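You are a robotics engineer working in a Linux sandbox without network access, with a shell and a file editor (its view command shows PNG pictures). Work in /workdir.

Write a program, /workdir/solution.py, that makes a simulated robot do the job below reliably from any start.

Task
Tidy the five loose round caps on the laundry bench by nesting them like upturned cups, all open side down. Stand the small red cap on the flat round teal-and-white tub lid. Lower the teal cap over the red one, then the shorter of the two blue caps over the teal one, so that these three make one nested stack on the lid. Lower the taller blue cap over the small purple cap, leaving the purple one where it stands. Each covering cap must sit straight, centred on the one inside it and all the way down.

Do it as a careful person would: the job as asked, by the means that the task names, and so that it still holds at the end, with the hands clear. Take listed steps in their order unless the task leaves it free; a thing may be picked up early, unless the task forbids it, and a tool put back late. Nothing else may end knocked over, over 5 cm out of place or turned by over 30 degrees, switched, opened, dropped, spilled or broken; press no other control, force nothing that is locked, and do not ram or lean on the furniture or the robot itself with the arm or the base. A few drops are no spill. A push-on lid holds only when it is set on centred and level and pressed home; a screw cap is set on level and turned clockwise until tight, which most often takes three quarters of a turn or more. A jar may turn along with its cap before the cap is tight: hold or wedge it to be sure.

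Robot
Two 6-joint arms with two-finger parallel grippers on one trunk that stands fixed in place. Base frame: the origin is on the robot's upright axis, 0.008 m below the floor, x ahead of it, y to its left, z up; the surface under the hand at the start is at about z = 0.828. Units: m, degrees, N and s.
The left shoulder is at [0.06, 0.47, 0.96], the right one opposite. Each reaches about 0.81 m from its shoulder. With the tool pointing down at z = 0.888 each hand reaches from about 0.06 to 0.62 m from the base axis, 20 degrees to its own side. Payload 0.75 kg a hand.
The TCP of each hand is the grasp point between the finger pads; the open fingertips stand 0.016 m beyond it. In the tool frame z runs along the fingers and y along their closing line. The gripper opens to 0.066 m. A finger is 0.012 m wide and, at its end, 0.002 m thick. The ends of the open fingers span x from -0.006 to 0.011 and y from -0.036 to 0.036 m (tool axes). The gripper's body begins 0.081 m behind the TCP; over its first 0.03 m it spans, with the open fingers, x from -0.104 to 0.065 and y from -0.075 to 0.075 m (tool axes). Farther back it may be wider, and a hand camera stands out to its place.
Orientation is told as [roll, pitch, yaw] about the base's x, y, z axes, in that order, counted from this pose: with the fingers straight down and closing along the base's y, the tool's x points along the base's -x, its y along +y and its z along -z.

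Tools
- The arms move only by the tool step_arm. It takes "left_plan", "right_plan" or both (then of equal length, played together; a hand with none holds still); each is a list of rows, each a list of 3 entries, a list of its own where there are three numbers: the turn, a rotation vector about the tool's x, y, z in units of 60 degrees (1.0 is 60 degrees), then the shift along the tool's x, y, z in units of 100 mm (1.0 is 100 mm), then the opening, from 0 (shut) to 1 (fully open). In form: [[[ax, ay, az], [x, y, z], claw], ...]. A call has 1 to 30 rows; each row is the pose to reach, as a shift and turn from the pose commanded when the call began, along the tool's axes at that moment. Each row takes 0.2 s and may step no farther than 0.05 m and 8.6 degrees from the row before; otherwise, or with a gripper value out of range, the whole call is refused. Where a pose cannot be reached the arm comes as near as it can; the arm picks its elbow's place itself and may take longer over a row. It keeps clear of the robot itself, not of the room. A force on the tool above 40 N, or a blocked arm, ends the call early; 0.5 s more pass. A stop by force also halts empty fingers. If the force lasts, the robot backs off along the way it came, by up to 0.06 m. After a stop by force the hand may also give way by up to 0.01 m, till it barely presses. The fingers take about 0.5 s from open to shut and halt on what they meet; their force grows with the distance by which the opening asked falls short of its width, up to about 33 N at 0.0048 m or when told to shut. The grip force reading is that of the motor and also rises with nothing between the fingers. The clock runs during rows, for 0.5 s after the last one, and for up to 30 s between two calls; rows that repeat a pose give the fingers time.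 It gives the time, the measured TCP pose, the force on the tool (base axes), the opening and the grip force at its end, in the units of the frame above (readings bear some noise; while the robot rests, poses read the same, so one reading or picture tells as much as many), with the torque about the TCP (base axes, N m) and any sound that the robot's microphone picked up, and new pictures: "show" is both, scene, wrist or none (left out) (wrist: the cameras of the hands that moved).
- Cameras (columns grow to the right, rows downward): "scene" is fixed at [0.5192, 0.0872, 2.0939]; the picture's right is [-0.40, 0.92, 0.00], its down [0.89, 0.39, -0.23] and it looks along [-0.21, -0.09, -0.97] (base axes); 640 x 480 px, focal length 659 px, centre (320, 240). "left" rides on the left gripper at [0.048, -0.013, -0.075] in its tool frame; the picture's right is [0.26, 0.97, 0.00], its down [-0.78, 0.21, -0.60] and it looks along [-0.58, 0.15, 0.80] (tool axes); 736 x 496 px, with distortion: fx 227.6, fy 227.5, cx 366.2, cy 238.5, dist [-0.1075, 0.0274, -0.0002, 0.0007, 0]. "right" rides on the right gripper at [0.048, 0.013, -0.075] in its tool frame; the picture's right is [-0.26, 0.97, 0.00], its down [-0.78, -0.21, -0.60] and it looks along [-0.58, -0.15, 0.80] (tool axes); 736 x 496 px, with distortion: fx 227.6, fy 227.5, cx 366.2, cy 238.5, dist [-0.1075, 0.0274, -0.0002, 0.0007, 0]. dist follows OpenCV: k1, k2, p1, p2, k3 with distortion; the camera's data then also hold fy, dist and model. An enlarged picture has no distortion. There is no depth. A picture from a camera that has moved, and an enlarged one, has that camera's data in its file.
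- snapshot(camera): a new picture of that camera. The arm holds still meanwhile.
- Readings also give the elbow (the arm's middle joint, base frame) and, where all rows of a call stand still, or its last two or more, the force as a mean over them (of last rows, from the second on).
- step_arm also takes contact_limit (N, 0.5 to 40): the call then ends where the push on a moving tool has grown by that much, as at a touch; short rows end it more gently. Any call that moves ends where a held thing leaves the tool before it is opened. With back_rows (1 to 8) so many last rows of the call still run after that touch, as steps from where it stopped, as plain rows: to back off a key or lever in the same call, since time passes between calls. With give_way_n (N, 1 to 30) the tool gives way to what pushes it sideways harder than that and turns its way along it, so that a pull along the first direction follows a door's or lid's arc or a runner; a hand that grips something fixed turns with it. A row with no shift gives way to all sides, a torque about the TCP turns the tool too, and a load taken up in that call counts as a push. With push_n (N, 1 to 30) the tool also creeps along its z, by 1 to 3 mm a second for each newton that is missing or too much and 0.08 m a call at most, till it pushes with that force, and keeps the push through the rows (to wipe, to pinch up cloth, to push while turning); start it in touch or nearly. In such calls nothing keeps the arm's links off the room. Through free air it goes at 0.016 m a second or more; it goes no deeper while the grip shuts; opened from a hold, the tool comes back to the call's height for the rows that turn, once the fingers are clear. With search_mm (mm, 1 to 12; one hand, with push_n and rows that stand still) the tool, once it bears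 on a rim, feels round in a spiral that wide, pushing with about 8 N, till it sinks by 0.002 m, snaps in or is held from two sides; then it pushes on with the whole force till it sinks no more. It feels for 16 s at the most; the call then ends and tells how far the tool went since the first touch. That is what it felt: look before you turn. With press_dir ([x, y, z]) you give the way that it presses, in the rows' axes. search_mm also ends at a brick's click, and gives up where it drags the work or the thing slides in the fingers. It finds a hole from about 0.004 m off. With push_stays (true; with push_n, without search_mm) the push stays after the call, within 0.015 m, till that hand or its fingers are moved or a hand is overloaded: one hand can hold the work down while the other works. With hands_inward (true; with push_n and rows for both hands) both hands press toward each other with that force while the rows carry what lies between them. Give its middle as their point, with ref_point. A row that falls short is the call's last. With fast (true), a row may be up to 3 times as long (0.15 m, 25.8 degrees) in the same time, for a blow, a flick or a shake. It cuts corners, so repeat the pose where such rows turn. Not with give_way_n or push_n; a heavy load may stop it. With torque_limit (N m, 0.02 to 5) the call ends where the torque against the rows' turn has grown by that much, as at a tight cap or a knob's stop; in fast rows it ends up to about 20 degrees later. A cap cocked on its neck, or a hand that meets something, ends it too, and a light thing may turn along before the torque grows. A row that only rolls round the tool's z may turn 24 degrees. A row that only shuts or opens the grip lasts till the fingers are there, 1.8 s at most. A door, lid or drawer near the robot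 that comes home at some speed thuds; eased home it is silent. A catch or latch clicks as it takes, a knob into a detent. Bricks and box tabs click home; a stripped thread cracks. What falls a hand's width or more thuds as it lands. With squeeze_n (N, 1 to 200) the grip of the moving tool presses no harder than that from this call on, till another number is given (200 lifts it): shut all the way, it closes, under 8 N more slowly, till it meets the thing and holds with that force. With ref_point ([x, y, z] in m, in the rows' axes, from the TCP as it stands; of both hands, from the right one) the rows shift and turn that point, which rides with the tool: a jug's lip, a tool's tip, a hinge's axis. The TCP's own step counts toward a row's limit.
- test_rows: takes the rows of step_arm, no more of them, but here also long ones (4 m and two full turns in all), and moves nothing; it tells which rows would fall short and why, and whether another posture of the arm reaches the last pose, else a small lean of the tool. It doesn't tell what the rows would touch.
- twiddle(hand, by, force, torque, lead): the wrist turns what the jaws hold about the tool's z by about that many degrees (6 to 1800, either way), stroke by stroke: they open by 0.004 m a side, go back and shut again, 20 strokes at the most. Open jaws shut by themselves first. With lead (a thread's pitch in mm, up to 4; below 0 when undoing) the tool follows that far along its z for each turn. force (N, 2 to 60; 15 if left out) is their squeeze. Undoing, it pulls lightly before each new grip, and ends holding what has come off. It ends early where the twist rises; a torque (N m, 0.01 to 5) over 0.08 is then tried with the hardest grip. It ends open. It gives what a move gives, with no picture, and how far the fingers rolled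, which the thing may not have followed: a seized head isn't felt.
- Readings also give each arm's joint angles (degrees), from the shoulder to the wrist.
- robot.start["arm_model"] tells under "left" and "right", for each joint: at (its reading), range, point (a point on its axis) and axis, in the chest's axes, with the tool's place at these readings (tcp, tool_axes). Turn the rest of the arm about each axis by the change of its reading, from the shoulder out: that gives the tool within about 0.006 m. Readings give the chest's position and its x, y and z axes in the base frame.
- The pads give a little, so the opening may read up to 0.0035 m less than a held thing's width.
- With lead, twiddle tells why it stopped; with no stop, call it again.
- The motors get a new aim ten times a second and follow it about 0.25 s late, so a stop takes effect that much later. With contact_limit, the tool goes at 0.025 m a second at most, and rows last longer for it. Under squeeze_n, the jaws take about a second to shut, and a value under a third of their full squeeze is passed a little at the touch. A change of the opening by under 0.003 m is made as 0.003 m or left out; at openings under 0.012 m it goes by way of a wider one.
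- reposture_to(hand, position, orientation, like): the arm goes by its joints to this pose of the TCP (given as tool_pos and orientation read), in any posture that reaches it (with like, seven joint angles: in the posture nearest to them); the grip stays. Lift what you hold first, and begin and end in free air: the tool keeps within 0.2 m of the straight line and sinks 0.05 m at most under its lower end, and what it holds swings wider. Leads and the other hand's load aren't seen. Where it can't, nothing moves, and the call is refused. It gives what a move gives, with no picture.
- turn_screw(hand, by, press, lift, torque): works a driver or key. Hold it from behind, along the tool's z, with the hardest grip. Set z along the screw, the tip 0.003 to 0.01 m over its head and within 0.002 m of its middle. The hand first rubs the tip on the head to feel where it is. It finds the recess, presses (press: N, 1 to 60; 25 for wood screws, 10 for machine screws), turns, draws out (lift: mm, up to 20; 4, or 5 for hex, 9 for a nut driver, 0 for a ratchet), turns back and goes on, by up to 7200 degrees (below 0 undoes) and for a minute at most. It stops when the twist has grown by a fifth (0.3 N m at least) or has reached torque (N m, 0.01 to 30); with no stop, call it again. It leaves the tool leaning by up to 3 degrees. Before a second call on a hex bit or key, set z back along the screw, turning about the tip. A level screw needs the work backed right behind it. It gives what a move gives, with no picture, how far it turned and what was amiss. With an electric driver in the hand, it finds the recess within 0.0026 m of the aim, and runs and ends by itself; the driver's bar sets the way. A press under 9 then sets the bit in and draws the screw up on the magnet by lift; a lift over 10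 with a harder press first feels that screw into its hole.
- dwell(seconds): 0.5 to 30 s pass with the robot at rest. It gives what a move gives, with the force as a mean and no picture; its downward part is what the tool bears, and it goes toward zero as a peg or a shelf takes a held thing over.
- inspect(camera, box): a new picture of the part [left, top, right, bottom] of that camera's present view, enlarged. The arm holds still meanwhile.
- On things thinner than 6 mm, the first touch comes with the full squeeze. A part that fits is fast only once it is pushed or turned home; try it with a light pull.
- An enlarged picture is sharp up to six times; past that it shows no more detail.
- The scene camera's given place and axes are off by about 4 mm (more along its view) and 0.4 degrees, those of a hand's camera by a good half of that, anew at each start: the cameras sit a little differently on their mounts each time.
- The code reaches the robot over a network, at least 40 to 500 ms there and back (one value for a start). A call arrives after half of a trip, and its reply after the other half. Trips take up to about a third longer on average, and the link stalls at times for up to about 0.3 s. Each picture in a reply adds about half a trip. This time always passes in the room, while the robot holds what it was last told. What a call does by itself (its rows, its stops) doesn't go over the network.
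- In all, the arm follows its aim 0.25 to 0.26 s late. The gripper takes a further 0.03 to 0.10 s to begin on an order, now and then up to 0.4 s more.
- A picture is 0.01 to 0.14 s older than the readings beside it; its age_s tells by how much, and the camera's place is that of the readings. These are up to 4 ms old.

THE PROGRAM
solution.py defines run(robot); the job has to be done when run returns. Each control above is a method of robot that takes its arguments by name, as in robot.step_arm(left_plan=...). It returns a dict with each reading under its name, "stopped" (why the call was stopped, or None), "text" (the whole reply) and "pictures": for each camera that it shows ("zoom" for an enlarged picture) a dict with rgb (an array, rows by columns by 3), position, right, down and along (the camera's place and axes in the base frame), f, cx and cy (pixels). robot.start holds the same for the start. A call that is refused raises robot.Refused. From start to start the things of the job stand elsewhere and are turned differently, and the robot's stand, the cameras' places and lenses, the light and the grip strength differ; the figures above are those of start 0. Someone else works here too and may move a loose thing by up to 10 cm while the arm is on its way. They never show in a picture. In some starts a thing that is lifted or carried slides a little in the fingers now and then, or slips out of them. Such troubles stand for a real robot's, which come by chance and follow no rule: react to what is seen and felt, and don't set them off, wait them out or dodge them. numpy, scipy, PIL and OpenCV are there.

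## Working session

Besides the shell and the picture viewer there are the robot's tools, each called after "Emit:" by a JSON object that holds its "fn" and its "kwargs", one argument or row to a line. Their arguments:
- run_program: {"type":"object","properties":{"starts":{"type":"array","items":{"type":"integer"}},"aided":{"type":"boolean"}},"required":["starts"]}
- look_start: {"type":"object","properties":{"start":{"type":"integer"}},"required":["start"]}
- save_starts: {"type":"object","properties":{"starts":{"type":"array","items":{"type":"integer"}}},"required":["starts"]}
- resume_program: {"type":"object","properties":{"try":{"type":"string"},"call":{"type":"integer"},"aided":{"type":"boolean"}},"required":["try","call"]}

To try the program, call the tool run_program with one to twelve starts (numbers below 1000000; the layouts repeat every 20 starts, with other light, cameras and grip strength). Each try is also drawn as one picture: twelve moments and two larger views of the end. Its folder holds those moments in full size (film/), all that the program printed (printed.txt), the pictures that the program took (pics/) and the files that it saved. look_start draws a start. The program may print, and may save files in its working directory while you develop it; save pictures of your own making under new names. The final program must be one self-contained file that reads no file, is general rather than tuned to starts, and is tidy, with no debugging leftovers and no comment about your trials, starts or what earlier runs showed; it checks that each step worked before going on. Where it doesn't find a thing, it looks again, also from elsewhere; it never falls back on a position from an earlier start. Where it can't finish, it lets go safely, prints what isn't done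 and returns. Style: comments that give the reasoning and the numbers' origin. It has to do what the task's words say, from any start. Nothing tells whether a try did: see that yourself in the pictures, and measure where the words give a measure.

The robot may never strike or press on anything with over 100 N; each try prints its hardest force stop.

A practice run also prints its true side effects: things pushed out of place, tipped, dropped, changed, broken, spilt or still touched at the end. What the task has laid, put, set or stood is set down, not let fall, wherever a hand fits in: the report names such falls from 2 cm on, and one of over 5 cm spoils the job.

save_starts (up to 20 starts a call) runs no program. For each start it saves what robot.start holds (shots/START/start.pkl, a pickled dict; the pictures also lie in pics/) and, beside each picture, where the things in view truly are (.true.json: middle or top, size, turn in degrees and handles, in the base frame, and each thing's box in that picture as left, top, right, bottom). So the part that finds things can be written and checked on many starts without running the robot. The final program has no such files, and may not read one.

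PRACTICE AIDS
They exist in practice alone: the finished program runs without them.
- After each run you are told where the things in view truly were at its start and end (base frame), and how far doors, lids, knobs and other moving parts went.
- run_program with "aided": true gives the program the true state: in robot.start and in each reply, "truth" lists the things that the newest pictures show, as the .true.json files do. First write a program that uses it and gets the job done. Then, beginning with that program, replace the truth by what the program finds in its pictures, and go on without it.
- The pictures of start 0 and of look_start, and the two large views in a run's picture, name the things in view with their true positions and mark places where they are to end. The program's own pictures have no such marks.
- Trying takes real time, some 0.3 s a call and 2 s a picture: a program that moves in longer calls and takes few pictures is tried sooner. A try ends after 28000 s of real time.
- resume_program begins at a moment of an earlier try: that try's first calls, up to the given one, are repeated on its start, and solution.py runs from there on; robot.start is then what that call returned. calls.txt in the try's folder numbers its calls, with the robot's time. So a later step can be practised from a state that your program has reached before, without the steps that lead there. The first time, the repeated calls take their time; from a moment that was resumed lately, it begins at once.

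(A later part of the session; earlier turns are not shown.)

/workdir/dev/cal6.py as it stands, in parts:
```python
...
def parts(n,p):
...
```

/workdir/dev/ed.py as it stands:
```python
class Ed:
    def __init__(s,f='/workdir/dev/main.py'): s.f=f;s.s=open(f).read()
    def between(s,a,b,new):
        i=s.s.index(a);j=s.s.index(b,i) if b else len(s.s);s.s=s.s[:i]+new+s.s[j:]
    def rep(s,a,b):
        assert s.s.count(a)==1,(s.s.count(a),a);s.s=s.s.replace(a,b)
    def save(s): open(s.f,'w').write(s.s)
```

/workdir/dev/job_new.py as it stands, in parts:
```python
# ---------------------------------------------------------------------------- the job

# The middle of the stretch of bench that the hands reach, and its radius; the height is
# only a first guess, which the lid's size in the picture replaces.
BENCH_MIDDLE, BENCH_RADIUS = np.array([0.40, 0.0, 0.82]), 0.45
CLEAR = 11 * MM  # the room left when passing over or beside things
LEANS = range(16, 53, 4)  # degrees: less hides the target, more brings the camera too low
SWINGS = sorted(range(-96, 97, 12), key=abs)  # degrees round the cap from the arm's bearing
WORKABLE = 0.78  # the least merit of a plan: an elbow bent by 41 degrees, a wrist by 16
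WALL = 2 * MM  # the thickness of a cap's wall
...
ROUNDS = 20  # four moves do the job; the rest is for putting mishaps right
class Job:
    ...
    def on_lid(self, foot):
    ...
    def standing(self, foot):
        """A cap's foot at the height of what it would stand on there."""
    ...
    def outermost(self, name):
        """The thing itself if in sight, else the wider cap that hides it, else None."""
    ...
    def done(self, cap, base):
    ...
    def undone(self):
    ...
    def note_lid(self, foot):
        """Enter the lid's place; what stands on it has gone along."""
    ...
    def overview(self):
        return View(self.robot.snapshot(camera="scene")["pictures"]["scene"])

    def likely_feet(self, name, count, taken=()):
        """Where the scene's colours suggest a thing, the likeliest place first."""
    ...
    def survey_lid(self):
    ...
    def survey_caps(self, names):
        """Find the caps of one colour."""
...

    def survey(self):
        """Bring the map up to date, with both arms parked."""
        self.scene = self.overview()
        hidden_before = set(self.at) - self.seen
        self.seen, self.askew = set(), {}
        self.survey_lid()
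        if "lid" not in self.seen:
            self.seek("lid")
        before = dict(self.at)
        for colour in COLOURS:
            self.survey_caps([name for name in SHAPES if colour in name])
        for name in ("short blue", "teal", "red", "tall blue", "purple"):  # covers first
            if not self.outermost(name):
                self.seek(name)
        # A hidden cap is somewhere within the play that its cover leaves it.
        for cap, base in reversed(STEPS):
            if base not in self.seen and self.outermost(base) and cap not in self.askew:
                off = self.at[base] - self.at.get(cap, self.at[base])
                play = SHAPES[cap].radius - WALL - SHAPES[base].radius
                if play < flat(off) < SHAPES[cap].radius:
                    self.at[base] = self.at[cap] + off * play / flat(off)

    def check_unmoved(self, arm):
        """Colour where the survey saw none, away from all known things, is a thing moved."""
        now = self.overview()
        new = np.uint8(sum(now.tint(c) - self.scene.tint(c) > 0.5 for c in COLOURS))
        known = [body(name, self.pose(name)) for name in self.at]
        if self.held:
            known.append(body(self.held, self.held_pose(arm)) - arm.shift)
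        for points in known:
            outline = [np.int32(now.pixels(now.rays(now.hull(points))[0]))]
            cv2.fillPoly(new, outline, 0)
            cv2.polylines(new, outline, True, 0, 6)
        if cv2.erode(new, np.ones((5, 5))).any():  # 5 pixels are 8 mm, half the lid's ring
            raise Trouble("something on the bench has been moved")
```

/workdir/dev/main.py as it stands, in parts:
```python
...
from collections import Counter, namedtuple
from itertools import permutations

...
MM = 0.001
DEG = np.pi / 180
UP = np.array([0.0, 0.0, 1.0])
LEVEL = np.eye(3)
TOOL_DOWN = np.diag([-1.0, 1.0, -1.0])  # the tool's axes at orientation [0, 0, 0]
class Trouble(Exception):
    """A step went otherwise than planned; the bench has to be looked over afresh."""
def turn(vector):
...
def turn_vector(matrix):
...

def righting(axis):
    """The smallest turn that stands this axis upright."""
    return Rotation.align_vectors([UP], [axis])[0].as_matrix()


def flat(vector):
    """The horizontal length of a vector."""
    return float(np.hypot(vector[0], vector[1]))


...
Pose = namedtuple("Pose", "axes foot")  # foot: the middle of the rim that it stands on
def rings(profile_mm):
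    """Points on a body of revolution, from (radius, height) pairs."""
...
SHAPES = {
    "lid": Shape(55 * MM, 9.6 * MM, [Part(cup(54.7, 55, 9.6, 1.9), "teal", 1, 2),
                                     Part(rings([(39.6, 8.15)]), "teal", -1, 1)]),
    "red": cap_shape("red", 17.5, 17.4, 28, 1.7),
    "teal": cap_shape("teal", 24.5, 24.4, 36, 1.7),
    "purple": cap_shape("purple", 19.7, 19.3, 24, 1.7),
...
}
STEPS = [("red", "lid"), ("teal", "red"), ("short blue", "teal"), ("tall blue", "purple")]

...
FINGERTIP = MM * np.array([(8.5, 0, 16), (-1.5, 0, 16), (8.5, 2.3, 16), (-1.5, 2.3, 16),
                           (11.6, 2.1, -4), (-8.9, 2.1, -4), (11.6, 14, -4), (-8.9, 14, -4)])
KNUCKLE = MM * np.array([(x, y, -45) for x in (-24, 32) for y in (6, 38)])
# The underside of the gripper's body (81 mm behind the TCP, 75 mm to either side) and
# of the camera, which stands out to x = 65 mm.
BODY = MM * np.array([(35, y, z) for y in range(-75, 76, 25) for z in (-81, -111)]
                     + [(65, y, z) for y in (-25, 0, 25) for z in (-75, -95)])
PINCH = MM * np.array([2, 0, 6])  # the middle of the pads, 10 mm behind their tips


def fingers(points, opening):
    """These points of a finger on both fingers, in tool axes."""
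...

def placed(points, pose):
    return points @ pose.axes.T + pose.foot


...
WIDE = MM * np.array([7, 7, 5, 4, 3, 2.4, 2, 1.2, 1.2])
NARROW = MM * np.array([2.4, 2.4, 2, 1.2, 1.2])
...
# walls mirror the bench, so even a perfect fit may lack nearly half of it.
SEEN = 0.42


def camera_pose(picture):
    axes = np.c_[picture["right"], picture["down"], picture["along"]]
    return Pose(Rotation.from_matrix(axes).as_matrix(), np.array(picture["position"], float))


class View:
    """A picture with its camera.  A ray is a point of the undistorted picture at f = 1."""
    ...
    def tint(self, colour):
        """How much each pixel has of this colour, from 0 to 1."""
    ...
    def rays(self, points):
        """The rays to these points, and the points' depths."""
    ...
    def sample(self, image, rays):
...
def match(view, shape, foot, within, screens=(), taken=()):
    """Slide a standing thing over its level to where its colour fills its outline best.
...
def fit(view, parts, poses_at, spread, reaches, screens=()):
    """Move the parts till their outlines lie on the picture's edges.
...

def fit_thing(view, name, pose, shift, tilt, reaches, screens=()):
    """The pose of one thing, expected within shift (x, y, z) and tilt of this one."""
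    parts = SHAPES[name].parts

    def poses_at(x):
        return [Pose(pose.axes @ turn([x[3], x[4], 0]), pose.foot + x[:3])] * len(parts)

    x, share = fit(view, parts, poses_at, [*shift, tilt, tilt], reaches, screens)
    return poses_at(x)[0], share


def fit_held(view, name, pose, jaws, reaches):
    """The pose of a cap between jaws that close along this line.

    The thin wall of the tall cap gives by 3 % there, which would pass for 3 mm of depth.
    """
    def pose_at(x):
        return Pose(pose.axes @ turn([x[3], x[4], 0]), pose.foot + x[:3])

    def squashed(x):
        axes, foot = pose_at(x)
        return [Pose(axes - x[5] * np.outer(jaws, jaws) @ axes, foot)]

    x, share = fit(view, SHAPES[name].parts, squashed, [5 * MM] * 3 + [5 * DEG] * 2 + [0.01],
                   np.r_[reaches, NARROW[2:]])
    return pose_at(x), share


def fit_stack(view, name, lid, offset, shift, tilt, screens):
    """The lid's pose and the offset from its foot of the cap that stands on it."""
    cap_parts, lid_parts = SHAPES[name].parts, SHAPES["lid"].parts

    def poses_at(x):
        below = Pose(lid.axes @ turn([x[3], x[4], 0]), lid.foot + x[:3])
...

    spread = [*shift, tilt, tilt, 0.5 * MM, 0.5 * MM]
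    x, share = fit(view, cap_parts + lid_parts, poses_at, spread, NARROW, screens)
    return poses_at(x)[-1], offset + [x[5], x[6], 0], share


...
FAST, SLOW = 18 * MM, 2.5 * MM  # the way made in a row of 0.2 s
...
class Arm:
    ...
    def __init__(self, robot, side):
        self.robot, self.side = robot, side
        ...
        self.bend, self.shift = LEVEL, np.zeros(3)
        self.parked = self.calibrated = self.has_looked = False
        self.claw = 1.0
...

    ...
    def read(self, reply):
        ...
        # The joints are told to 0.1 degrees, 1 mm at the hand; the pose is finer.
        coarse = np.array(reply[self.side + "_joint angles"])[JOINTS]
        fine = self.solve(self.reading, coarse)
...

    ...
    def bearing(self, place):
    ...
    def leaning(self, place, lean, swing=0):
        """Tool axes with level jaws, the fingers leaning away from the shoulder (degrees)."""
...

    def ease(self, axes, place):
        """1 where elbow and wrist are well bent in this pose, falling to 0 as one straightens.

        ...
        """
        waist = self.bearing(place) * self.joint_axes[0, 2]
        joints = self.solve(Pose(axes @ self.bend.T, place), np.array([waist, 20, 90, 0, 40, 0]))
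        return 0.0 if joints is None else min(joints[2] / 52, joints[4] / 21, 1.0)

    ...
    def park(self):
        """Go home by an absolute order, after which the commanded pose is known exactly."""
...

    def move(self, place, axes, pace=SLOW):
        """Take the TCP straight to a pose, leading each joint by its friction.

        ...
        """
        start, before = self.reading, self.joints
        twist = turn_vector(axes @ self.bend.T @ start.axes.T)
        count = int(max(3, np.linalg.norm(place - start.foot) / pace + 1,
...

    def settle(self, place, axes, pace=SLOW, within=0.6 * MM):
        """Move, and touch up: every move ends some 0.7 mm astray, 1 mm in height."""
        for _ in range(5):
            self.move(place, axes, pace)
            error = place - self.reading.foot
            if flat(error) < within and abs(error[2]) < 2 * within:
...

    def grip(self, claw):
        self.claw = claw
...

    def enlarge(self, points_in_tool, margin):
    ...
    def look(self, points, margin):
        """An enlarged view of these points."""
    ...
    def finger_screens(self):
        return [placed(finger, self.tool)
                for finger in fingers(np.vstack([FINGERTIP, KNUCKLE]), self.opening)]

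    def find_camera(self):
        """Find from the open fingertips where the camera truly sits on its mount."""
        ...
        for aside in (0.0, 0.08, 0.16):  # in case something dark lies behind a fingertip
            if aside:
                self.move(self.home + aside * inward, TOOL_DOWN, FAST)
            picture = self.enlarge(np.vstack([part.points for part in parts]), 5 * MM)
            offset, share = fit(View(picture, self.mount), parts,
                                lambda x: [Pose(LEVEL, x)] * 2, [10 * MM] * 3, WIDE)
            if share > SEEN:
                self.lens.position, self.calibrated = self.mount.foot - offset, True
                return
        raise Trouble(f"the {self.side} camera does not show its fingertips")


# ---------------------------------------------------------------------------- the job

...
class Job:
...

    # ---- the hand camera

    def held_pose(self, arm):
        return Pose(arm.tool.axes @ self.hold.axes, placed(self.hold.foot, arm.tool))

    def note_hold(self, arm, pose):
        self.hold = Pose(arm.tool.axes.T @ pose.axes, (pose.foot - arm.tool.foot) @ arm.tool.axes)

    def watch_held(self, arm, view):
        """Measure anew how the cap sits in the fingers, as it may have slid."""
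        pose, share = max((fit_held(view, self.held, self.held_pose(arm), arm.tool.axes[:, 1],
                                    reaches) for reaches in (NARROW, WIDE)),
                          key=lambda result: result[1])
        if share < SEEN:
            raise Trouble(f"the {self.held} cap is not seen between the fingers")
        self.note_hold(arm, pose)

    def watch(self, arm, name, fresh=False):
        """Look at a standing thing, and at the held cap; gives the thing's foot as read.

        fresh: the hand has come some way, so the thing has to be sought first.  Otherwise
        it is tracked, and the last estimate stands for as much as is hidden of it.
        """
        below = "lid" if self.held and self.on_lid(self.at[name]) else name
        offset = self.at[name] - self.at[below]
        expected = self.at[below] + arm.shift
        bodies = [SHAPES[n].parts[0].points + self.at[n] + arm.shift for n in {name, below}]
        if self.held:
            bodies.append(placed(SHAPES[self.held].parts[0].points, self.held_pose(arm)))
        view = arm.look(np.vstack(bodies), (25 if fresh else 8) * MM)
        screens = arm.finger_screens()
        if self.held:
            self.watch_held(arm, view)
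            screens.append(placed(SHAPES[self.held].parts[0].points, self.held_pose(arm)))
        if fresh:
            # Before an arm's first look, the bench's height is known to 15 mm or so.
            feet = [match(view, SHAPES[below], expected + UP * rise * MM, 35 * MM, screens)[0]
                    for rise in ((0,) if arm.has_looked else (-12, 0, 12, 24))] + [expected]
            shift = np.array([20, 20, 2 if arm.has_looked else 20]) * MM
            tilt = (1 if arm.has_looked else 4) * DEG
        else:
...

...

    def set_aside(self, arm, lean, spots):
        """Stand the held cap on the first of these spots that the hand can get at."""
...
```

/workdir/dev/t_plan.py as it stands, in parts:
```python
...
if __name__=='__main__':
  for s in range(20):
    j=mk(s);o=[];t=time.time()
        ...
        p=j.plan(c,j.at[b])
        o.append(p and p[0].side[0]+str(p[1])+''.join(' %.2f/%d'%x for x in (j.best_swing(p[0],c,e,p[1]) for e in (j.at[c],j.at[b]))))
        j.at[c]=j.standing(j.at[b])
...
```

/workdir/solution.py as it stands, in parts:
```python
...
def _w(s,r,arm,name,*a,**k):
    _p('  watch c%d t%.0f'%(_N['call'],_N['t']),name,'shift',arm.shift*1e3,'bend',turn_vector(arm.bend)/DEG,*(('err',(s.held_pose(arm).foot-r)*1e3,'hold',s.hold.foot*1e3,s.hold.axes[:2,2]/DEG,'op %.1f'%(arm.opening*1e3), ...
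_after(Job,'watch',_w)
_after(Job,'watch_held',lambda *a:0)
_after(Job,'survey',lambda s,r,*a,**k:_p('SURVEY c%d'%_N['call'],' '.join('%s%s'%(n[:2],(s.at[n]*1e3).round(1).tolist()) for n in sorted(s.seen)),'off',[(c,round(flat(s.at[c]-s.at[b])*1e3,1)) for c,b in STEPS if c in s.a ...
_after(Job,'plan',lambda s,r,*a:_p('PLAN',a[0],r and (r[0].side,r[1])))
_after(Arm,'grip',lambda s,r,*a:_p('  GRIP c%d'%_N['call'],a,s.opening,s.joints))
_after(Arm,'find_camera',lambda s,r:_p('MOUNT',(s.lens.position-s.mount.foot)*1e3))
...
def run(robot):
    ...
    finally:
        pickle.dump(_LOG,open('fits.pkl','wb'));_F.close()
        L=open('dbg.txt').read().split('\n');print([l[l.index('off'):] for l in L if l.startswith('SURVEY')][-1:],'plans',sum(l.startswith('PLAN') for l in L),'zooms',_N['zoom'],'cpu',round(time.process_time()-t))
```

```bash
cd /workdir && python - <<'E'
import sys;sys.path.insert(0,'dev')
from ed import Ed
e=Ed('/workdir/dev/job_new.py')
e.between("    def survey(self):","    def check_unmoved",'''    def survey(self):
        """Bring the map up to date, with both arms parked."""
        self.scene = self.overview()
        was_done = [step for step in STEPS if self.done(*step)]
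        self.seen, self.askew = set(), {}
        self.survey_lid()
        if "lid" not in self.seen:
            self.seek("lid")
        for colour in COLOURS:
            self.survey_caps([name for name in SHAPES if colour in name])
        for cap, base in reversed(STEPS[1:]):
            if base not in self.seen and base in self.at and self.outermost(cap):
                # A hidden cap is within the play that its cover leaves, or has been pushed there.
                off = (self.at[base] - self.at[cap]) * [1, 1, 0]
                play = SHAPES[cap].radius - WALL - SHAPES[base].radius
                if flat(off) > play and (flat(off) < SHAPES[cap].radius or (cap, base) in was_done):
                    self.at[base] = self.at[cap] + off * play / flat(off)
        for name in ("short blue", "teal", "red", "tall blue", "purple"):  # covers first
            if not self.outermost(name):
                self.seek(name)

''')
e.s+='''
    # ---- the hand camera

    def held_pose(self, arm):
        return Pose(arm.tool.axes @ self.hold.axes, placed(self.hold.foot, arm.tool))

    def note_hold(self, arm, pose):
        self.hold = Pose(arm.tool.axes.T @ pose.axes, (pose.foot - arm.tool.foot) @ arm.tool.axes)

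    def align(self, arm, name, pose):
        """Correct the arm's bend and shift, so that a thing seen at this pose fits the map."""
        undo, tool = turn_onto(pose.axes[:, 2], self.pose(name).axes[:, 2]), arm.tool
        arm.bend = arm.reading.axes.T @ undo @ tool.axes
        arm.shift = tool.foot + undo @ (pose.foot - tool.foot) - self.at[name]
        arm.aligned = True
        for other in self.arms:  # most of the shift is the scene camera's, and so is shared
            if not other.aligned:
                other.shift = arm.shift

    def locate(self, arm, view, name, fresh, screens, upon=()):
        """The pose, as read, of a thing that should be where the map has it, and its share.

        fresh: the hand has come some way, so the thing is sought, not merely tracked.
        upon: bodies that stand on it and hide parts of it, counted from its foot.
        """
        axes, expected = self.pose(name, arm.shift)
        feet, spread, reaches = [expected], TRACKED, NARROW
        if fresh:
            spread, reaches = ALIGNED if arm.aligned else UNALIGNED, WIDE
            feet += [match(view, SHAPES[name], expected + UP * rise * MM, 35 * MM, screens)[0]
                     for rise in ((0,) if arm.aligned else (0, 12, -12, 24))]
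        return best_fit(fit_thing(view, name, Pose(axes, foot), *spread, reaches,
                                  screens + [points + foot for points in upon]) for foot in feet)

    def seek(self, name):
        """Look for a thing that the scene camera misses with the hands' cameras."""
        colour = SHAPES[name].parts[0].colour
        alike = [self.at[other] for other in self.seen if colour in other and name != "lid"]
        lookouts = [np.r_[BENCH_MIDDLE[0], y, self.bench] for y in (0.15, -0.15)]
        for spot in [*self.likely_feet(name, 1, alike), *lookouts]:
            arm = min(self.arms, key=lambda arm: flat(spot - arm.shoulder))
            # With the fingers straight down, the camera looks 36 degrees outward.
            outward = (spot - arm.shoulder) * [1, 1, 0]
            place = arm.shoulder + outward * np.clip(flat(outward) - 0.04, 0.3, 0.52) / flat(outward)
            arm.settle(np.r_[place[:2], self.bench + 0.14], arm.leaning(spot, 0), FAST, 5 * MM)
            spot, screens = spot + arm.shift, arm.finger_screens()
            foot, contrast = match(arm.look(spot, 0.2), SHAPES[name], spot, 0.2, screens,
                                   [other + arm.shift for other in alike])
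            share = 0
            if contrast > 0.1:
                view = arm.look(body(name, Pose(LEVEL, foot)), 25 * MM)
                pose, share = fit_any_way(view, name, foot, screens)
            self.withdraw(arm)
            if share > SEEN:
                break
        else:
            return
        foot = pose.foot - arm.shift
        if name == "lid":
            self.note_lid(np.r_[foot[:2], self.bench])
            return
        self.at[name] = self.standing(foot)
        self.seen.add(name)
        self.note_if_askew(arm, name, pose)

    def note_if_askew(self, arm, cap, pose):
        """A tilt beyond what the arm may have is the cap's own: it leans on something."""
        if np.arccos(min(pose.axes[2, 2], 1)) > (6 if arm.aligned else 10) * DEG:
            self.askew[cap], self.at[cap] = turn_onto(UP, pose.axes[:, 2]), pose.foot - arm.shift
        elif self.askew.pop(cap, None) is not None:
            self.at[cap] = self.standing(self.at[cap])

    def watch_cap(self, arm, cap, fresh=False):
        """Look at the cap that is to be picked up."""
        view = arm.look(body(cap, self.pose(cap, arm.shift)), (25 if fresh else 8) * MM)
        screens = arm.finger_screens()
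        pose, share = self.locate(arm, view, cap, fresh, screens)
        if fresh and share < SURE:
            pose, share = best_fit([(pose, share), fit_any_way(view, cap, pose.foot, screens)])
        if share < SEEN:
            raise Trouble(f"the {cap} cap is not where it was")
        if fresh:
            self.note_if_askew(arm, cap, pose)
        self.align(arm, cap, pose)

    def watch_held(self, arm, view=None):
        """Measure anew how the cap sits in the fingers, as it may have slid or swung."""
        last, jaws = self.held_pose(arm), arm.tool.axes[:, 1]
        view = view or arm.look(body(self.held, last), 15 * MM)
        last, pinch = self.held_pose(arm), placed(PINCH, arm.tool)
        starts = [Pose(swung @ last.axes, pinch + swung @ (last.foot - pinch) - UP * slid * MM)
                  for swung in (turn(jaws * angle * DEG) for angle in (0, 15, -15))
                  for slid in (0, 7, 14)]
        pose, share = best_fit(fit_held(view, self.held, start, jaws, reaches) for start, reaches
                               in [(last, NARROW)] + [(start, WIDE) for start in starts])
        if share < SEEN or not self.grips(arm, self.held):
            raise Trouble(f"the {self.held} cap is not seen between the fingers")
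        self.note_hold(arm, pose)

    def watch_base(self, arm, base, fresh=False):
        """Look at the held cap and what it is to go on; gives the seat for its foot, as read."""
        below = "lid" if self.on_lid(self.at[base]) else base
        offset = self.at[base] - self.at[below]
        wanted = [body(name, self.pose(name, arm.shift)) for name in (base, below)]
        view = arm.look(np.vstack([*wanted, body(self.held, self.held_pose(arm))]),
                        (25 if fresh else 8) * MM)
        self.watch_held(arm, view)
        screens = arm.finger_screens() + [body(self.held, self.held_pose(arm))]
        upon = [body(base, Pose(LEVEL, offset))] if base != below else []
        pose, share = self.locate(arm, view, below, fresh, screens, upon)
        if upon and share > SEEN:
            pose, offset, share = fit_stack(view, base, pose, offset, screens)
        if share > SEEN:
            self.at[base] = self.at[below] + offset
            self.align(arm, below, pose)
        elif fresh or below == "lid":  # else it has just gone out of sight under its cover
            raise Trouble(f"the {base} one is not where it was")
        return self.standing(self.at[base]) + arm.shift

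    # ---- planning

    @staticmethod
    def grasp(arm, cap, pose, lean, swing, rise=0.0):
        """The tool's pose for taking a cap at this pose, or so far above it along its axis.

        The pads take a cap just under its rounded top edge, the tips clear of the bench.
        """
        axes = pose.axes @ arm.leaning(pose.foot, lean, swing)
        pinch = placed(UP * (SHAPES[cap].height * 0.7 - MM + rise), pose)
        return Pose(axes, pinch - axes @ PINCH)

    def best_swing(self, arm, cap, pose, lean):
        """The merit of the best swing for the hand round a cap at this pose, and that swing.

        The merit is 1 with the arm at ease, room for the open hand and no swing.
        """
        beneath = [name for name, foot in self.at.items()
                   if flat(foot - pose.foot) < SHAPES[name].radius - 5 * MM]
        best = (0.0, 0)
        for swing in SWINGS:
            cost = np.sqrt(abs(swing)) / 60
            if best[0] >= 1 - cost:
                break
            axes, place = self.grasp(arm, cap, pose, lean, swing)
            points = placed(hand(OPEN), Pose(axes, place))
            room = self.room(points, [cap, *beneath])
            if min(room, points[:, 2].min() - self.bench) > 2 * MM:
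                ease = min(arm.ease(Pose(axes, place + arm.shift + UP * rise))
                           for rise in (0, 80 * MM))
                best = max(best, (min(ease, 0.85 + 0.15 * room / CLEAR) - cost, swing))
        return best

    def plan(self, cap, goal):
        """The arm and lean that suit both ends of the way: the cap keeps its lean in the hand.

        A way that was tried before counts for less, so that a mishap is not repeated.
        """
        best, best_worth = None, -np.inf
        for arm in self.arms:
            for lean in LEANS:
                cost = abs(lean - 32) / 400 + 0.04 * self.tried[cap, arm, lean]
                if best_worth < 1 - cost:
                    merit = min(self.best_swing(arm, cap, end, lean)[0]
                                for end in (self.pose(cap), Pose(LEVEL, goal)))
                    if merit > WORKABLE and merit - cost > best_worth:
                        best, best_worth = (arm, lean), merit - cost
        return best

    def free_spots(self, cap, goal):
        """Places on bare wood with room for a hand round the cap, nearest the goal first."""
        grid = np.mgrid[-8:9, -8:9].reshape(2, -1).T * 25 * MM
        patch = rings([(radius, 0) for radius in (15, 30, 45)])
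        for step in sorted(grid, key=flat):
            foot = np.r_[goal[:2] + step, self.bench]
            wood = self.scene.sample(self.scene.tint("wood"), self.scene.rays(patch + foot)[0][None])
            if (wood > 0).mean() > 0.95 and self.room(patch + foot, [cap]) > 5 * MM:
                yield foot

    # ---- handling

    @staticmethod
    def grips(arm, cap):
        """Whether the fingers are shut on this cap; the pads give by up to 3.5 mm."""
        return arm.claw == 0 and -6 * MM < arm.opening - 2 * SHAPES[cap].radius < 4 * MM

    def pick(self, arm, cap, lean):
        """Come down round the cap, correcting at each stop: the widest leaves 4 mm a side."""
        self.tried[cap, arm, lean] += 1

        def aim(rise_mm):
            return self.grasp(arm, cap, self.pose(cap, arm.shift), lean, swing, rise_mm * MM)

        swing = self.best_swing(arm, cap, self.pose(cap), lean)[1]
        axes, place = aim(65)
        arm.move(Pose(axes, np.r_[place[:2], self.bench + arm.shift[2] + FREE_AIR]), FAST)
        for rise, pace, within in ((65, FAST / 2, 3 * MM), (40, SLOW, 1.5 * MM)):
            arm.settle(aim(rise), pace, within)
            self.check_unmoved(arm)
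            self.watch_cap(arm, cap, fresh=True)
            if cap in self.askew:
                merit, swing = self.best_swing(arm, cap, self.pose(cap), lean)
                if merit < WORKABLE - 0.15:
                    raise Trouble(f"the {cap} cap leans out of this hand's reach")
        for rise in (30, 12, 0):
            arm.settle(aim(rise), within=MM)
            self.watch_cap(arm, cap)
        if np.linalg.norm(aim(0).foot - arm.tool.foot) > 2.5 * MM:
            arm.settle(aim(0))
        arm.grip(0.0)
        if not self.grips(arm, cap):
            raise Trouble(f"the fingers did not shut on the {cap} cap")
        self.held = cap
        self.note_hold(arm, self.pose(cap, arm.shift))

    def held_swing(self, arm, foot):
        """The merit of standing the held cap at this foot, and the swing for it."""
        axis = self.hold.axes[:, 2]
        lean = np.arctan2(-axis[0], -axis[2]) / DEG
        return self.best_swing(arm, self.held, Pose(LEVEL, foot), lean)

    def aim_held(self, arm, foot, swing):
        """The tool's pose that stands the held cap upright with its rim at foot."""
        axes = turn_onto(self.held_pose(arm).axes[:, 2], UP) @ arm.tool.axes
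        heading = np.arctan2(-axes[0, 1], axes[1, 1])
        axes = turn(UP * ((arm.bearing(foot) + swing) * DEG - heading)) @ axes
        return Pose(axes, foot - axes @ self.hold.foot)

    def carry(self, arm, goal, swing):
        """Lift the held cap no higher than the things on its way ask for, and take it there."""
        for _ in range(3):
            load = np.vstack([hand(arm.opening), body(self.held, self.hold)[::4], self.hold.foot])
            start = arm.tool
            axes, place = self.aim_held(arm, goal + arm.shift, swing)
            above = np.r_[start.foot[:2], place[2]]
            ends = placed(load, Pose(start.axes, above)), placed(load, Pose(axes, place))
            swept = np.vstack(np.linspace(*ends, 20)) - arm.shift
            rise = max(0.0, self.bench + CLEAR / 2 - swept[:, 2].min())
            while self.room(swept + UP * rise, [self.held]) < CLEAR - 2 * MM:
                rise += 2 * MM
            if above[2] + rise < start.foot[2] + 3 * MM:
                break
            arm.settle(Pose(start.axes, above + UP * rise), 2 * SLOW, within=1.5 * MM)
            self.watch_held(arm)
        arm.settle(Pose(axes, place + UP * rise), FAST / 2, within=1.5 * MM)

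    def lower(self, arm, base, swing):
        """Lower the held cap round its base in stages, centring it anew after each."""
        top = 0.0 if base == "lid" else SHAPES[base].height
        seat, goal = self.watch_base(arm, base, fresh=True), np.inf
        for _ in range(18):
            error = self.held_pose(arm).foot - seat
            height, centred = error[2], flat(error) < 0.9 * MM
            if goal < 0 and height < 1.5 * MM and flat(error) < 1.5 * MM:
                return
            if self.held_swing(arm, self.at[base])[0] < WORKABLE - 0.2:
                raise Trouble(f"the {self.held} cap has swung too far in the fingers")
            stuck = height > max(goal, 0) + 4 * MM and height > top / 2
            if stuck or height > top + 7 * MM or (height > top + MM and not centred):
                goal = top + 4 * MM  # line up just over the opening
            elif height > 5.5 * MM or not centred:
                goal = max(height - 11 * MM, 3.5 * MM)
            else:
                goal = -MM  # the arm is soft: this presses with about a newton
            if goal > 0:
                arm.settle(self.aim_held(arm, seat + UP * goal, swing))
            else:
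                arm.move(self.aim_held(arm, seat + UP * goal, swing), SLOW / 2)
            seat = self.watch_base(arm, base)
        raise Trouble(f"the {self.held} cap does not go down")

    def place(self, arm, base):
        """Take the held cap low over the bench, rise beside its base and seat it there."""
        goal = self.at[base]
        swing = self.held_swing(arm, goal)[1]
        back = (self.held_pose(arm).foot - arm.shift - goal)[:2]
        beside = (SHAPES["lid" if self.on_lid(goal) else base].radius
                  + SHAPES[self.held].radius + CLEAR)
        if flat(back) > beside:
            self.carry(arm, np.r_[goal[:2] + back * beside / flat(back), self.bench + CLEAR], swing)
            self.check_unmoved(arm)
        # From a little beyond the base, the camera sees more of it under the held cap.
        outward = (goal - arm.shoulder) * [1, 1, 0]
        beyond = goal + outward * 6 * MM / flat(outward)
        self.carry(arm, beyond + UP * (SHAPES[base].height + CLEAR), swing)
        self.lower(arm, base, swing)
        self.let_go(arm)

    def set_aside(self, arm, spots):
        """Stand the held cap on the first of these spots that the hand can get at."""
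        for foot in spots:
            merit, swing = self.held_swing(arm, foot)
            if merit > WORKABLE - 0.1:  # the arm's bend was less well known when planning
                self.carry(arm, foot + UP * CLEAR, swing)
                self.watch_held(arm)
                # Bare wood gives the camera no height; the map's is good to 2 mm.
                arm.move(self.aim_held(arm, foot + arm.shift - UP * 2 * MM, swing))
                self.let_go(arm)
                return
        raise Trouble(f"there is no free spot for the {self.held} cap")

    def put_down(self, arm):
        """Get rid of the held cap after a mishap: on a free spot, or else by feel."""
        try:
            self.scene = self.overview()
            self.set_aside(arm, self.free_spots(self.held, self.at[self.held]))
        except (Trouble, self.robot.Refused):
            if self.held and self.grips(arm, self.held):
                arm.feel_down(self.held_pose(arm).foot[2] - arm.shift[2] - self.bench)

    def let_go(self, arm):
        if self.held:
            self.at[self.held] = self.standing(self.held_pose(arm).foot - arm.shift)
            self.askew.pop(self.held, None)
        self.held = None
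        arm.grip(1.0)

    def withdraw(self, arm):
        """Empty the hand, raise it straight off whatever it stands round, and park it."""
        if self.held and self.grips(arm, self.held):
            self.put_down(arm)
        if arm.claw < 1:
            self.let_go(arm)
        if arm.parked:
            return
        free = self.bench + arm.shift[2] + FREE_AIR
        for rise, pace in ((30 * MM, SLOW), (np.inf, FAST / 2)):
            rise = min(rise, free - arm.tool.foot[2])
            if rise > 0:
                arm.move(Pose(arm.tool.axes, arm.tool.foot + UP * rise), pace)
        arm.move(Pose(TOOL_DOWN @ arm.bend, arm.home), FAST)
        arm.park()

    # ---- the whole

    def advance(self):
        """Make the one move that the first open step calls for."""
        cap, base = self.undone()[0]
        for name in (cap, base):
            if not self.outermost(name):
                raise Trouble(f"the {name} one is not in sight")
        plan = self.plan(cap, self.standing(self.at[base])) if {cap, base} <= self.seen else None
        if plan:
            self.pick(plan[0], cap, plan[1])
            self.place(plan[0], base)
            return
        # One of the two is covered, or no one hand spans the way: clear it, or come nearer.
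        cap = self.outermost(cap if base in self.seen else base)
        for foot in islice(self.free_spots(cap, self.at[base]), 0, 36, 3):
            plan = self.plan(cap, foot)
            if plan:
                self.pick(plan[0], cap, plan[1])
                self.set_aside(plan[0], [foot])
                return
        raise Trouble(f"no hand can get at the {cap} cap")

    def work(self):
        for rounds_left in reversed(range(ROUNDS)):
            try:
                for arm in self.arms:
                    self.withdraw(arm)
                    if not arm.calibrated:
                        arm.find_camera()
                self.survey()
                if not self.undone() or not rounds_left:
                    return
                self.advance()
            except (Trouble, self.robot.Refused) as trouble:
                print("Looking again:", trouble)


def run(robot):
    job = Job(robot)
    job.work()
    for cap, base in job.undone():
        print(f"Not done: the {cap} cap is not seated on the {base} one.")
'''
job=e.s
e=Ed()
e.between("# ---------------------------------------------------------------------------- the job",None,job)
e.rep("from itertools import permutations","from itertools import islice, permutations")
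e.between("def righting(axis):","def flat(",'''def turn_onto(axis, target):
    """The smallest turn that takes this axis to the target."""
    return Rotation.align_vectors([target], [axis])[0].as_matrix()


''')
e.rep('''STEPS = [("red"''','''COLOURS = ("red", "teal", "purple", "blue")
STEPS = [("red"''')
e.rep('''def placed(points, pose):
    return points @ pose.axes.T + pose.foot
''','''def hand(opening):
    """The lower corners of the whole hand, in tool axes."""
    return np.vstack([GRIPPER, *fingers(FINGER, opening)])


def placed(points, pose):
    return points @ pose.axes.T + pose.foot


def body(name, pose):
    """Points all over the outside of a thing at this pose."""
    return placed(SHAPES[name].parts[0].points, pose)
''')
e.rep("KNUCKLE = MM * np.array([(x, y, -45) for x in (-24, 32) for y in (6, 38)])","FINGER = np.vstack([FINGERTIP, MM * np.array([(x, y, -45) for x in (-24, 32) for y in (6, 38)])])")
e.rep('''BODY = MM * np.array([(35, y, z) for y in range(-75, 76, 25) for z in (-81, -111)]
                     + [(65''','''GRIPPER = MM * np.array([(35, y, z) for y in range(-75, 76, 25) for z in (-81, -111)]
                        + [(65''')
e.rep("behind their tips\n","behind their tips\nOPEN = 66 * MM\n")
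e.rep('''        return [placed(finger, self.tool)
                for finger in fingers(np.vstack([FINGERTIP, KNUCKLE]), self.opening)]''','''        return [placed(finger, self.tool) for finger in fingers(FINGER, self.opening)]''')
e.rep('''SEEN = 0.42
''','''SEEN = 0.42
SURE = 0.72  # a fit with this share is right; no other start is tried after it
# How far off (x, y, z) and how tilted a hand's camera expects to see a thing: at an arm's
# first look, at its first look after a longer way, and after a short step.
UNALIGNED = MM * np.array([20, 20, 20]), 4 * DEG
ALIGNED = MM * np.array([20, 20, 2]), 1 * DEG
TRACKED = MM * np.array([1, 1, 0.5]), 0.2 * DEG
''')
e.rep('''def fit_thing(view, name, pose, shift''','''def best_fit(fits):
    """The best of these (pose, share) pairs, or the first that is sure."""
    best = (None, -1.0)
    for result in fits:
        best = max(best, result, key=lambda result: result[1])
        if best[1] > SURE:
            break
    return best


def fit_thing(view, name, pose, shift''')
e.rep('''def fit_held(view''','''def fit_any_way(view, name, foot, screens):
    """The pose of a thing that looks to be at this foot, but may lean any way."""
    half = UP * SHAPES[name].height / 2
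    leans = [LEVEL] + [turn(angle * DEG * np.array([np.cos(way), np.sin(way), 0]))
                       for angle in (18, 40) for way in np.arange(6) * 60 * DEG]
    return best_fit(fit_thing(view, name, Pose(axes, foot + half - axes @ half), [20 * MM] * 3,
                              15 * DEG, WIDE, screens) for axes in leans)


def fit_held(view''')
e.rep("def fit_stack(view, name, lid, offset, shift, tilt, screens):","def fit_stack(view, name, lid, offset, screens):")
e.rep('''    spread = [*shift, tilt, tilt, 0.5 * MM, 0.5 * MM]
''','''    shift, tilt = TRACKED
    spread = [*shift, tilt, tilt, 0.5 * MM, 0.5 * MM]
''')
e.rep("self.has_looked = False","self.aligned = False")
e.rep('''    def ease(self, axes, place):''','''    def ease(self, pose):''')
e.rep('''        waist = self.bearing(place) * self.joint_axes[0, 2]
''','''        axes, place = pose
        waist = self.bearing(place) * self.joint_axes[0, 2]
''')
e.rep("def move(self, place, axes, pace=SLOW):","def move(self, pose, pace=SLOW):")
e.rep('''        start, before = self.reading, self.joints
''','''        (axes, place), start, before = pose, self.reading, self.joints
''')
e.rep("def settle(self, place, axes, pace","def settle(self, pose, pace")
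e.rep('''            self.move(place, axes, pace)
            error = place - self.reading.foot''','''            self.move(pose, pace)
            error = pose.foot - self.reading.foot''')
e.rep('''    def grip(self, claw):''','''    def feel_down(self, depth):
        """Go down by this much, or till the load touches something."""
        rows = np.linspace(0, -UP @ self.reading.axes * depth / 0.1, 21)[1:]
        self.read(self.robot.step_arm(**{self.side + "_plan": [
            [[0, 0, 0], row.tolist(), self.claw] for row in rows]}, contact_limit=8))
        self.command = self.joints

    def grip(self, claw):''')
e.between('''            if aside:
                self.move(self.home''',"\n\n# ---------------------------------------------------------------------------- the job",'''            if aside:
                self.move(Pose(TOOL_DOWN, self.home + aside * inward), FAST)
            picture = self.enlarge(np.vstack([part.points for part in parts]), 5 * MM)
            offset, share = fit(View(picture, self.mount), parts,
                                lambda x: [Pose(LEVEL, x)] * 2, [10 * MM] * 3, WIDE)
            if share > SEEN:  # else the given place has to do, which is good to about 3 mm
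                self.lens.position = self.mount.foot - offset
                break
        self.calibrated = True
        if not self.parked:
            self.park()
''')
e.save()
E
cat > dev/tail.py <<'E'


# ======== DEV TAIL
import pickle, os, time
_LOG=[];_N={'zoom':0,'call':0,'t':0,'F':(0,)};_TR={}
_SZ={(0.036,0.028):'red',(0.112,0.01):'lid',(0.05,0.036):'teal',(0.058,0.04):'short blue',(0.057,0.052):'tall blue',(0.04,0.024):'purple'}
np.set_printoptions(linewidth=200,suppress=True,precision=1)
_F=None
def _p(*a):
    print(*a,file=_F,flush=True)
class _Spy:
    def __init__(s,r): s.r=r;s.start=r.start;s.Refused=r.Refused;s.n=0
    def __getattr__(s,k):
        def f(**kw):
            rep=getattr(s.r,k)(**kw);s.n+=1;_N['call']=s.n
            if 't' in rep:_N['t']=rep['t']
            for sd in ('left','right'):
                if sd+'_force' in rep:_N['F']=max(_N['F'],(round(float(np.linalg.norm(rep[sd+'_force']))),s.n,rep[sd+'_joint angles'][3]))
            for c,p in rep.get('pictures',{}).items():
                if c=='zoom': p['idx']=_N['zoom'];_N['zoom']+=1
            for t in rep.get('truth') or []:
                if t['name']=='lid':
                    n=_SZ.get((t['size'][0],t['size'][2]));_TR[n]=t
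            if rep.get('stopped') or 'sound' in rep.get('text','').lower(): _p('  !!',s.n,k,rep['stopped'],[l for l in rep['text'].split('\n') if 'ound' in l])
            return rep
        return f
_vi=View.__init__
def _vinit(s,picture,camera=None):
    _vi(s,picture,camera);s.meta={k:v for k,v in picture.items() if k!='rgb'}
View.__init__=_vinit
def _wrapfit(fn,kind):
    def f(view,*a):
        r=fn(view,*a);_LOG.append((kind,view.meta,(view.axes,view.position),[tuple(x) if isinstance(x,Pose) else x for x in a],[tuple(x) if isinstance(x,Pose) else x for x in r],dict(_TR),_N.get('ctx')))
        _p('     fit',len(_LOG)-1,kind,a[0],'z%d'%view.meta['idx'],'d',(r[0].foot-a[1].foot)*1e3,'tilt',r[0].axes[:2,2]/DEG,'q %.2f'%r[-1],r[1]*1e3 if kind=='stack' else '')
        return r
    return f
fit_thing=_wrapfit(fit_thing,'thing');fit_stack=_wrapfit(fit_stack,'stack');fit_held=_wrapfit(fit_held,'held')
def _after(cls,name,fn):
    o=getattr(cls,name)
    def f(s,*a,**k):
        old=_N.get('ctx');_N['ctx']=name
        try:r=o(s,*a,**k)
        except Trouble as e:
            _p('  TROUBLE c%d in'%_N['call'],name,e);raise
        finally:_N['ctx']=old
        fn(s,r,*a,**k);return r
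    setattr(cls,name,f)
def _tr(n): return (np.array(_TR[n]['centre'])*1e3,_TR[n]['tilt']) if n in _TR else ''
def _w(s,r,arm,name,*a,**k):
    _p('  watch c%d t%.0f'%(_N['call'],_N['t']),name,'shift',arm.shift*1e3,'bend',turn_vector(arm.bend)/DEG,*(('err',(s.held_pose(arm).foot-r)*1e3,'hold',s.hold.foot*1e3,s.hold.axes[:2,2]/DEG,'op %.1f'%(arm.opening*1e3),*_tr(s.held)) if s.held else ('pinch',(placed(PINCH,arm.tool)-s.at[name]-arm.shift)@s.pose(name).axes*1e3,*(('ASKEW',s.askew[name][:,2]/DEG) if name in s.askew else ()))),*_tr(name))
_after(Job,'watch_cap',_w);_after(Job,'watch_base',_w)
for _k in ('watch_held','check_unmoved','lower','pick','set_aside'):_after(Job,_k,lambda *a:0)
_after(Job,'seek',lambda s,r,n:_p('  SEEK c%d'%_N['call'],n,n in s.seen,s.at.get(n,0)*1e3,s.askew.get(n,LEVEL)[:,2]/DEG,*_tr(n)))
_after(Job,'survey',lambda s,r,*a,**k:_p('SURVEY c%d'%_N['call'],' '.join('%s%s'%(n[:2],(s.at[n]*1e3).round(1).tolist()) for n in sorted(s.seen)),'off',[round(flat(s.at[c]-s.at[b])*1e3,1) for c,b in STEPS if c in s.at and b in s.at]))
_after(Job,'plan',lambda s,r,*a:_p('PLAN',a[0],r and (r[0].side,r[1])))
_after(Arm,'grip',lambda s,r,*a:_p('  GRIP c%d'%_N['call'],a,s.opening,s.joints))
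_after(Arm,'find_camera',lambda s,r:_p('MOUNT',(s.lens.position-s.mount.foot)*1e3))
_run=run
def run(robot):
    global _F
    _F=open('dbg.txt','w');_LOG.clear();_N['zoom']=0;t=time.process_time()
    try:_run(_Spy(robot))
    finally:
        pickle.dump(_LOG,open('fits.pkl','wb'));_F.close()
        L=open('dbg.txt').read().split('\n');print([l[l.index('off'):] for l in L if l.startswith('SURVEY')][-1:],'plans',sum(l.startswith('PLAN') for l in L),'zooms',_N['zoom'],'cpu',round(time.process_time()-t),'F',_N['F'])
E
cat dev/main.py dev/tail.py > solution.py; python -c "import solution"; python -m pyflakes dev/main.py 2>&1 | head; grep -n 'righting\|has_looked\|BODY\|KNUCKLE\|self.near' dev/main.py; sed -i 's/j.best_swing(p\[0\],c,e,p\[1\])/j.best_swing(p[0],c,Pose(LEVEL,e),p[1])/; s/range(20)/range(0,20,3)/' dev/t_plan.py; python dev/t_plan.py
```

```text
python3.13: No module named pyflakes
0 | r36 1.00/0 1.00/0 | l28 1.00/0 1.00/0 | r28 1.00/0 1.00/0 | r24 1.00/0 1.00/0 | 6.8
3 | l20 1.00/0 1.00/0 | l20 1.00/0 1.00/0 | r28 1.00/0 1.00/0 | r24 1.00/0 1.00/0 | 6.5
6 | l24 1.00/0 1.00/0 | l24 1.00/0 1.00/0 | r36 0.90/-36 0.95/0 | r28 1.00/0 1.00/0 | 9.0
9 | l24 1.00/0 1.00/0 | l28 1.00/0 1.00/0 | r36 0.90/-36 1.00/0 | r28 1.00/0 1.00/0 | 7.9
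12 | l20 1.00/0 1.00/0 | l24 1.00/0 1.00/0 | r32 0.99/0 0.91/0 | r24 1.00/0 1.00/0 | 7.0
15 | l20 1.00/0 1.00/0 | l24 1.00/0 1.00/0 | r40 0.92/24 1.00/0 | r28 1.00/0 1.00/0 | 8.8
18 | r32 0.99/0 1.00/0 | l20 1.00/0 1.00/0 | r28 1.00/0 1.00/0 | r20 1.00/0 1.00/0 | 5.5
```

```bash
cd /workdir && python - <<'E'
import sys;sys.path.insert(0,'dev')
from ed import Ed
e=Ed()
e.rep("LEANS = range","FREE_AIR = 120 * MM  # the TCP's height over the bench when it travels empty\nLEANS = range")
e.rep('''        last, jaws = self.held_pose(arm), arm.tool.axes[:, 1]
        view = view or arm.look(body(self.held, last), 15 * MM)
        last, pinch = self.held_pose(arm), placed(PINCH, arm.tool)
''','''        view = view or arm.look(body(self.held, self.held_pose(arm)), 15 * MM)
        last, jaws, pinch = self.held_pose(arm), arm.tool.axes[:, 1], placed(PINCH, arm.tool)
''')
e.save()
E
cat dev/main.py dev/tail.py > solution.py; python -c "import solution"
```

```text
(no output)
```

Emit:
{"fn": "run_program", "kwargs": {
  "starts": [14,16],
  "aided": true
}}

```text
start 14: the program ran to its end; ended at 363 s after 270 calls; force stops 0; side effects: none; picture: runs/011_start14/film.png
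truly, at the start (base frame, m): lid middle [0.318, 0.149, 0.825], turned -88.0 degrees; lid middle [0.422, 0.042, 0.816], turned -88.0 degrees; lid middle [0.416, 0.212, 0.829], turned -88.0 degrees; lid middle [0.458, -0.127, 0.831], turned -88.0 degrees; lid middle [0.35, -0.19, 0.837], turned -88.0 degrees; lid middle [0.326, -0.071, 0.823], turned -88.0 degrees; plastic hanger middle [0.629, 0.465, 0.815], turned -88.0 degrees; rack light button middle [0.58, -0.347, 0.827], slid to -0.0 (shut 0.0, open 0.002); rack down button middle [0.604, -0.345, 0.827], slid to -0.0 (shut 0.0, open 0.002); rack stop button middle [0.629, -0.342, 0.827], slid to -0.0 (shut 0.0, open 0.002); drying rack remote middle [0.621, -0.351, 0.819], turned -84.0 degrees; rack up button middle [0.654, -0.339, 0.827], slid to -0.0 (shut 0.0, open 0.002)
truly, at the end (base frame, m): lid middle [0.423, 0.042, 0.835], turned -101.0 degrees; lid middle [0.423, 0.041, 0.816], turned -88.0 degrees; lid middle [0.422, 0.042, 0.839], turned -101.0 degrees; lid middle [0.422, 0.041, 0.841], turned -74.0 degrees; lid middle [0.326, -0.072, 0.837], turned -75.0 degrees; lid middle [0.326, -0.071, 0.823], turned -88.0 degrees; sponge middle [0.568, -0.538, 0.828]; plastic hanger middle [0.629, 0.465, 0.815], turned -88.0 degrees; rack light button middle [0.58, -0.347, 0.827], slid to -0.0 (shut 0.0, open 0.002); fan swing button middle [0.609, -0.427, 0.827], slid to -0.0 (shut 0.0, open 0.002); rack down button middle [0.604, -0.345, 0.827], slid to -0.0 (shut 0.0, open 0.002); fan remote middle [0.624, -0.436, 0.819], turned -93.0 degrees; fan speed button middle [0.634, -0.428, 0.827], slid to -0.0 (shut 0.0, open 0.002); drying rack remote middle [0.621, -0.351, 0.819], turned -84.0 degrees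; rack stop button middle [0.629, -0.342, 0.827], slid to -0.0 (shut 0.0, open 0.002); fan remote power button middle [0.659, -0.43, 0.827], slid to -0.0 (shut 0.0, open 0.002)
truly, parts that move: rack light button slides from 0 (shut) to 2 (open) mm: -0 at the start, -0 to -0 on the way, -0 at the end; rack down button slides from 0 (shut) to 2 (open) mm: -0 at the start, -0 to -0 on the way, -0 at the end; rack stop button slides from 0 (shut) to 2 (open) mm: -0 at the start, -0 to -0 on the way, -0 at the end; rack up button slides from 0 (shut) to 2 (open) mm: -0 at the start, -0 to -0 on the way, -0 at the end; fan swing button slides from 0 (shut) to 2 (open) mm: -0 at the start, -0 to -0 on the way, -0 at the end; fan speed button slides from 0 (shut) to 2 (open) mm: -0 at the start, -0 to -0 on the way, -0 at the end; fan remote power button slides from 0 (shut) to 2 (open) mm: -0 at the start, -0 to -0 on the way, -0 at the end
['off [0.9, 1.7, 0.6, 1.2]'] plans 4 zooms 87 cpu 23 F (28, 181, 60.6)

start 16: the program ran to its end; ended at 494 s after 368 calls; force stops 0; side effects: none; picture: runs/011_start16/film.png
truly, at the start (base frame, m): lid middle [0.34, 0.211, 0.838], turned -87.0 degrees; lid middle [0.446, 0.107, 0.829], turned -87.0 degrees; lid middle [0.437, 0.277, 0.842], turned -87.0 degrees; lid middle [0.485, -0.061, 0.844], turned -87.0 degrees; lid middle [0.378, -0.127, 0.85], turned -87.0 degrees; lid middle [0.352, -0.008, 0.836], turned -87.0 degrees
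truly, at the end (base frame, m): lid middle [0.446, 0.106, 0.847], turned -88.0 degrees; lid middle [0.446, 0.106, 0.829], turned -87.0 degrees; lid middle [0.445, 0.107, 0.851], turned -103.0 degrees; lid middle [0.446, 0.106, 0.853], turned -100.0 degrees; lid middle [0.352, -0.007, 0.85], turned -70.0 degrees; lid middle [0.352, -0.008, 0.836], turned -87.0 degrees; sponge middle [0.602, -0.471, 0.84]; plastic hanger middle [0.646, 0.533, 0.827], turned -87.0 degrees; fan swing button middle [0.641, -0.359, 0.839], slid to -0.0 (shut 0.0, open 0.002); fan remote middle [0.656, -0.368, 0.831], turned -92.0 degrees
truly, parts that move: fan swing button slides from 0 (shut) to 2 (open) mm: -0 at the start, -0 to -0 on the way, -0 at the end; fan speed button slides from 0 (shut) to 2 (open) mm: -0 at the start, -0 to -0 on the way, -0 at the end; fan remote power button slides from 0 (shut) to 2 (open) mm: -0 at the start, -0 to -0 on the way, -0 at the end; rack up button slides from 0 (shut) to 2 (open) mm: -0 at the start, -0 to -0 on the way, -0 at the end; rack light button slides from 0 (shut) to 2 (open) mm: -0 at the start, -0 to -0 on the way, -0 at the end; rack down button slides from 0 (shut) to 2 (open) mm: -0 at the start, -0 to -0 on the way, -0 at the end; rack stop button slides from 0 (shut) to 2 (open) mm: -0 at the start, -0 to -0 on the way, -0 at the end
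Looking again: the tall blue cap does not go down
['off [0.4, 0.6, 1.1, 1.4]'] plans 5 zooms 127 cpu 32 F (32, 110, 52.3)
```

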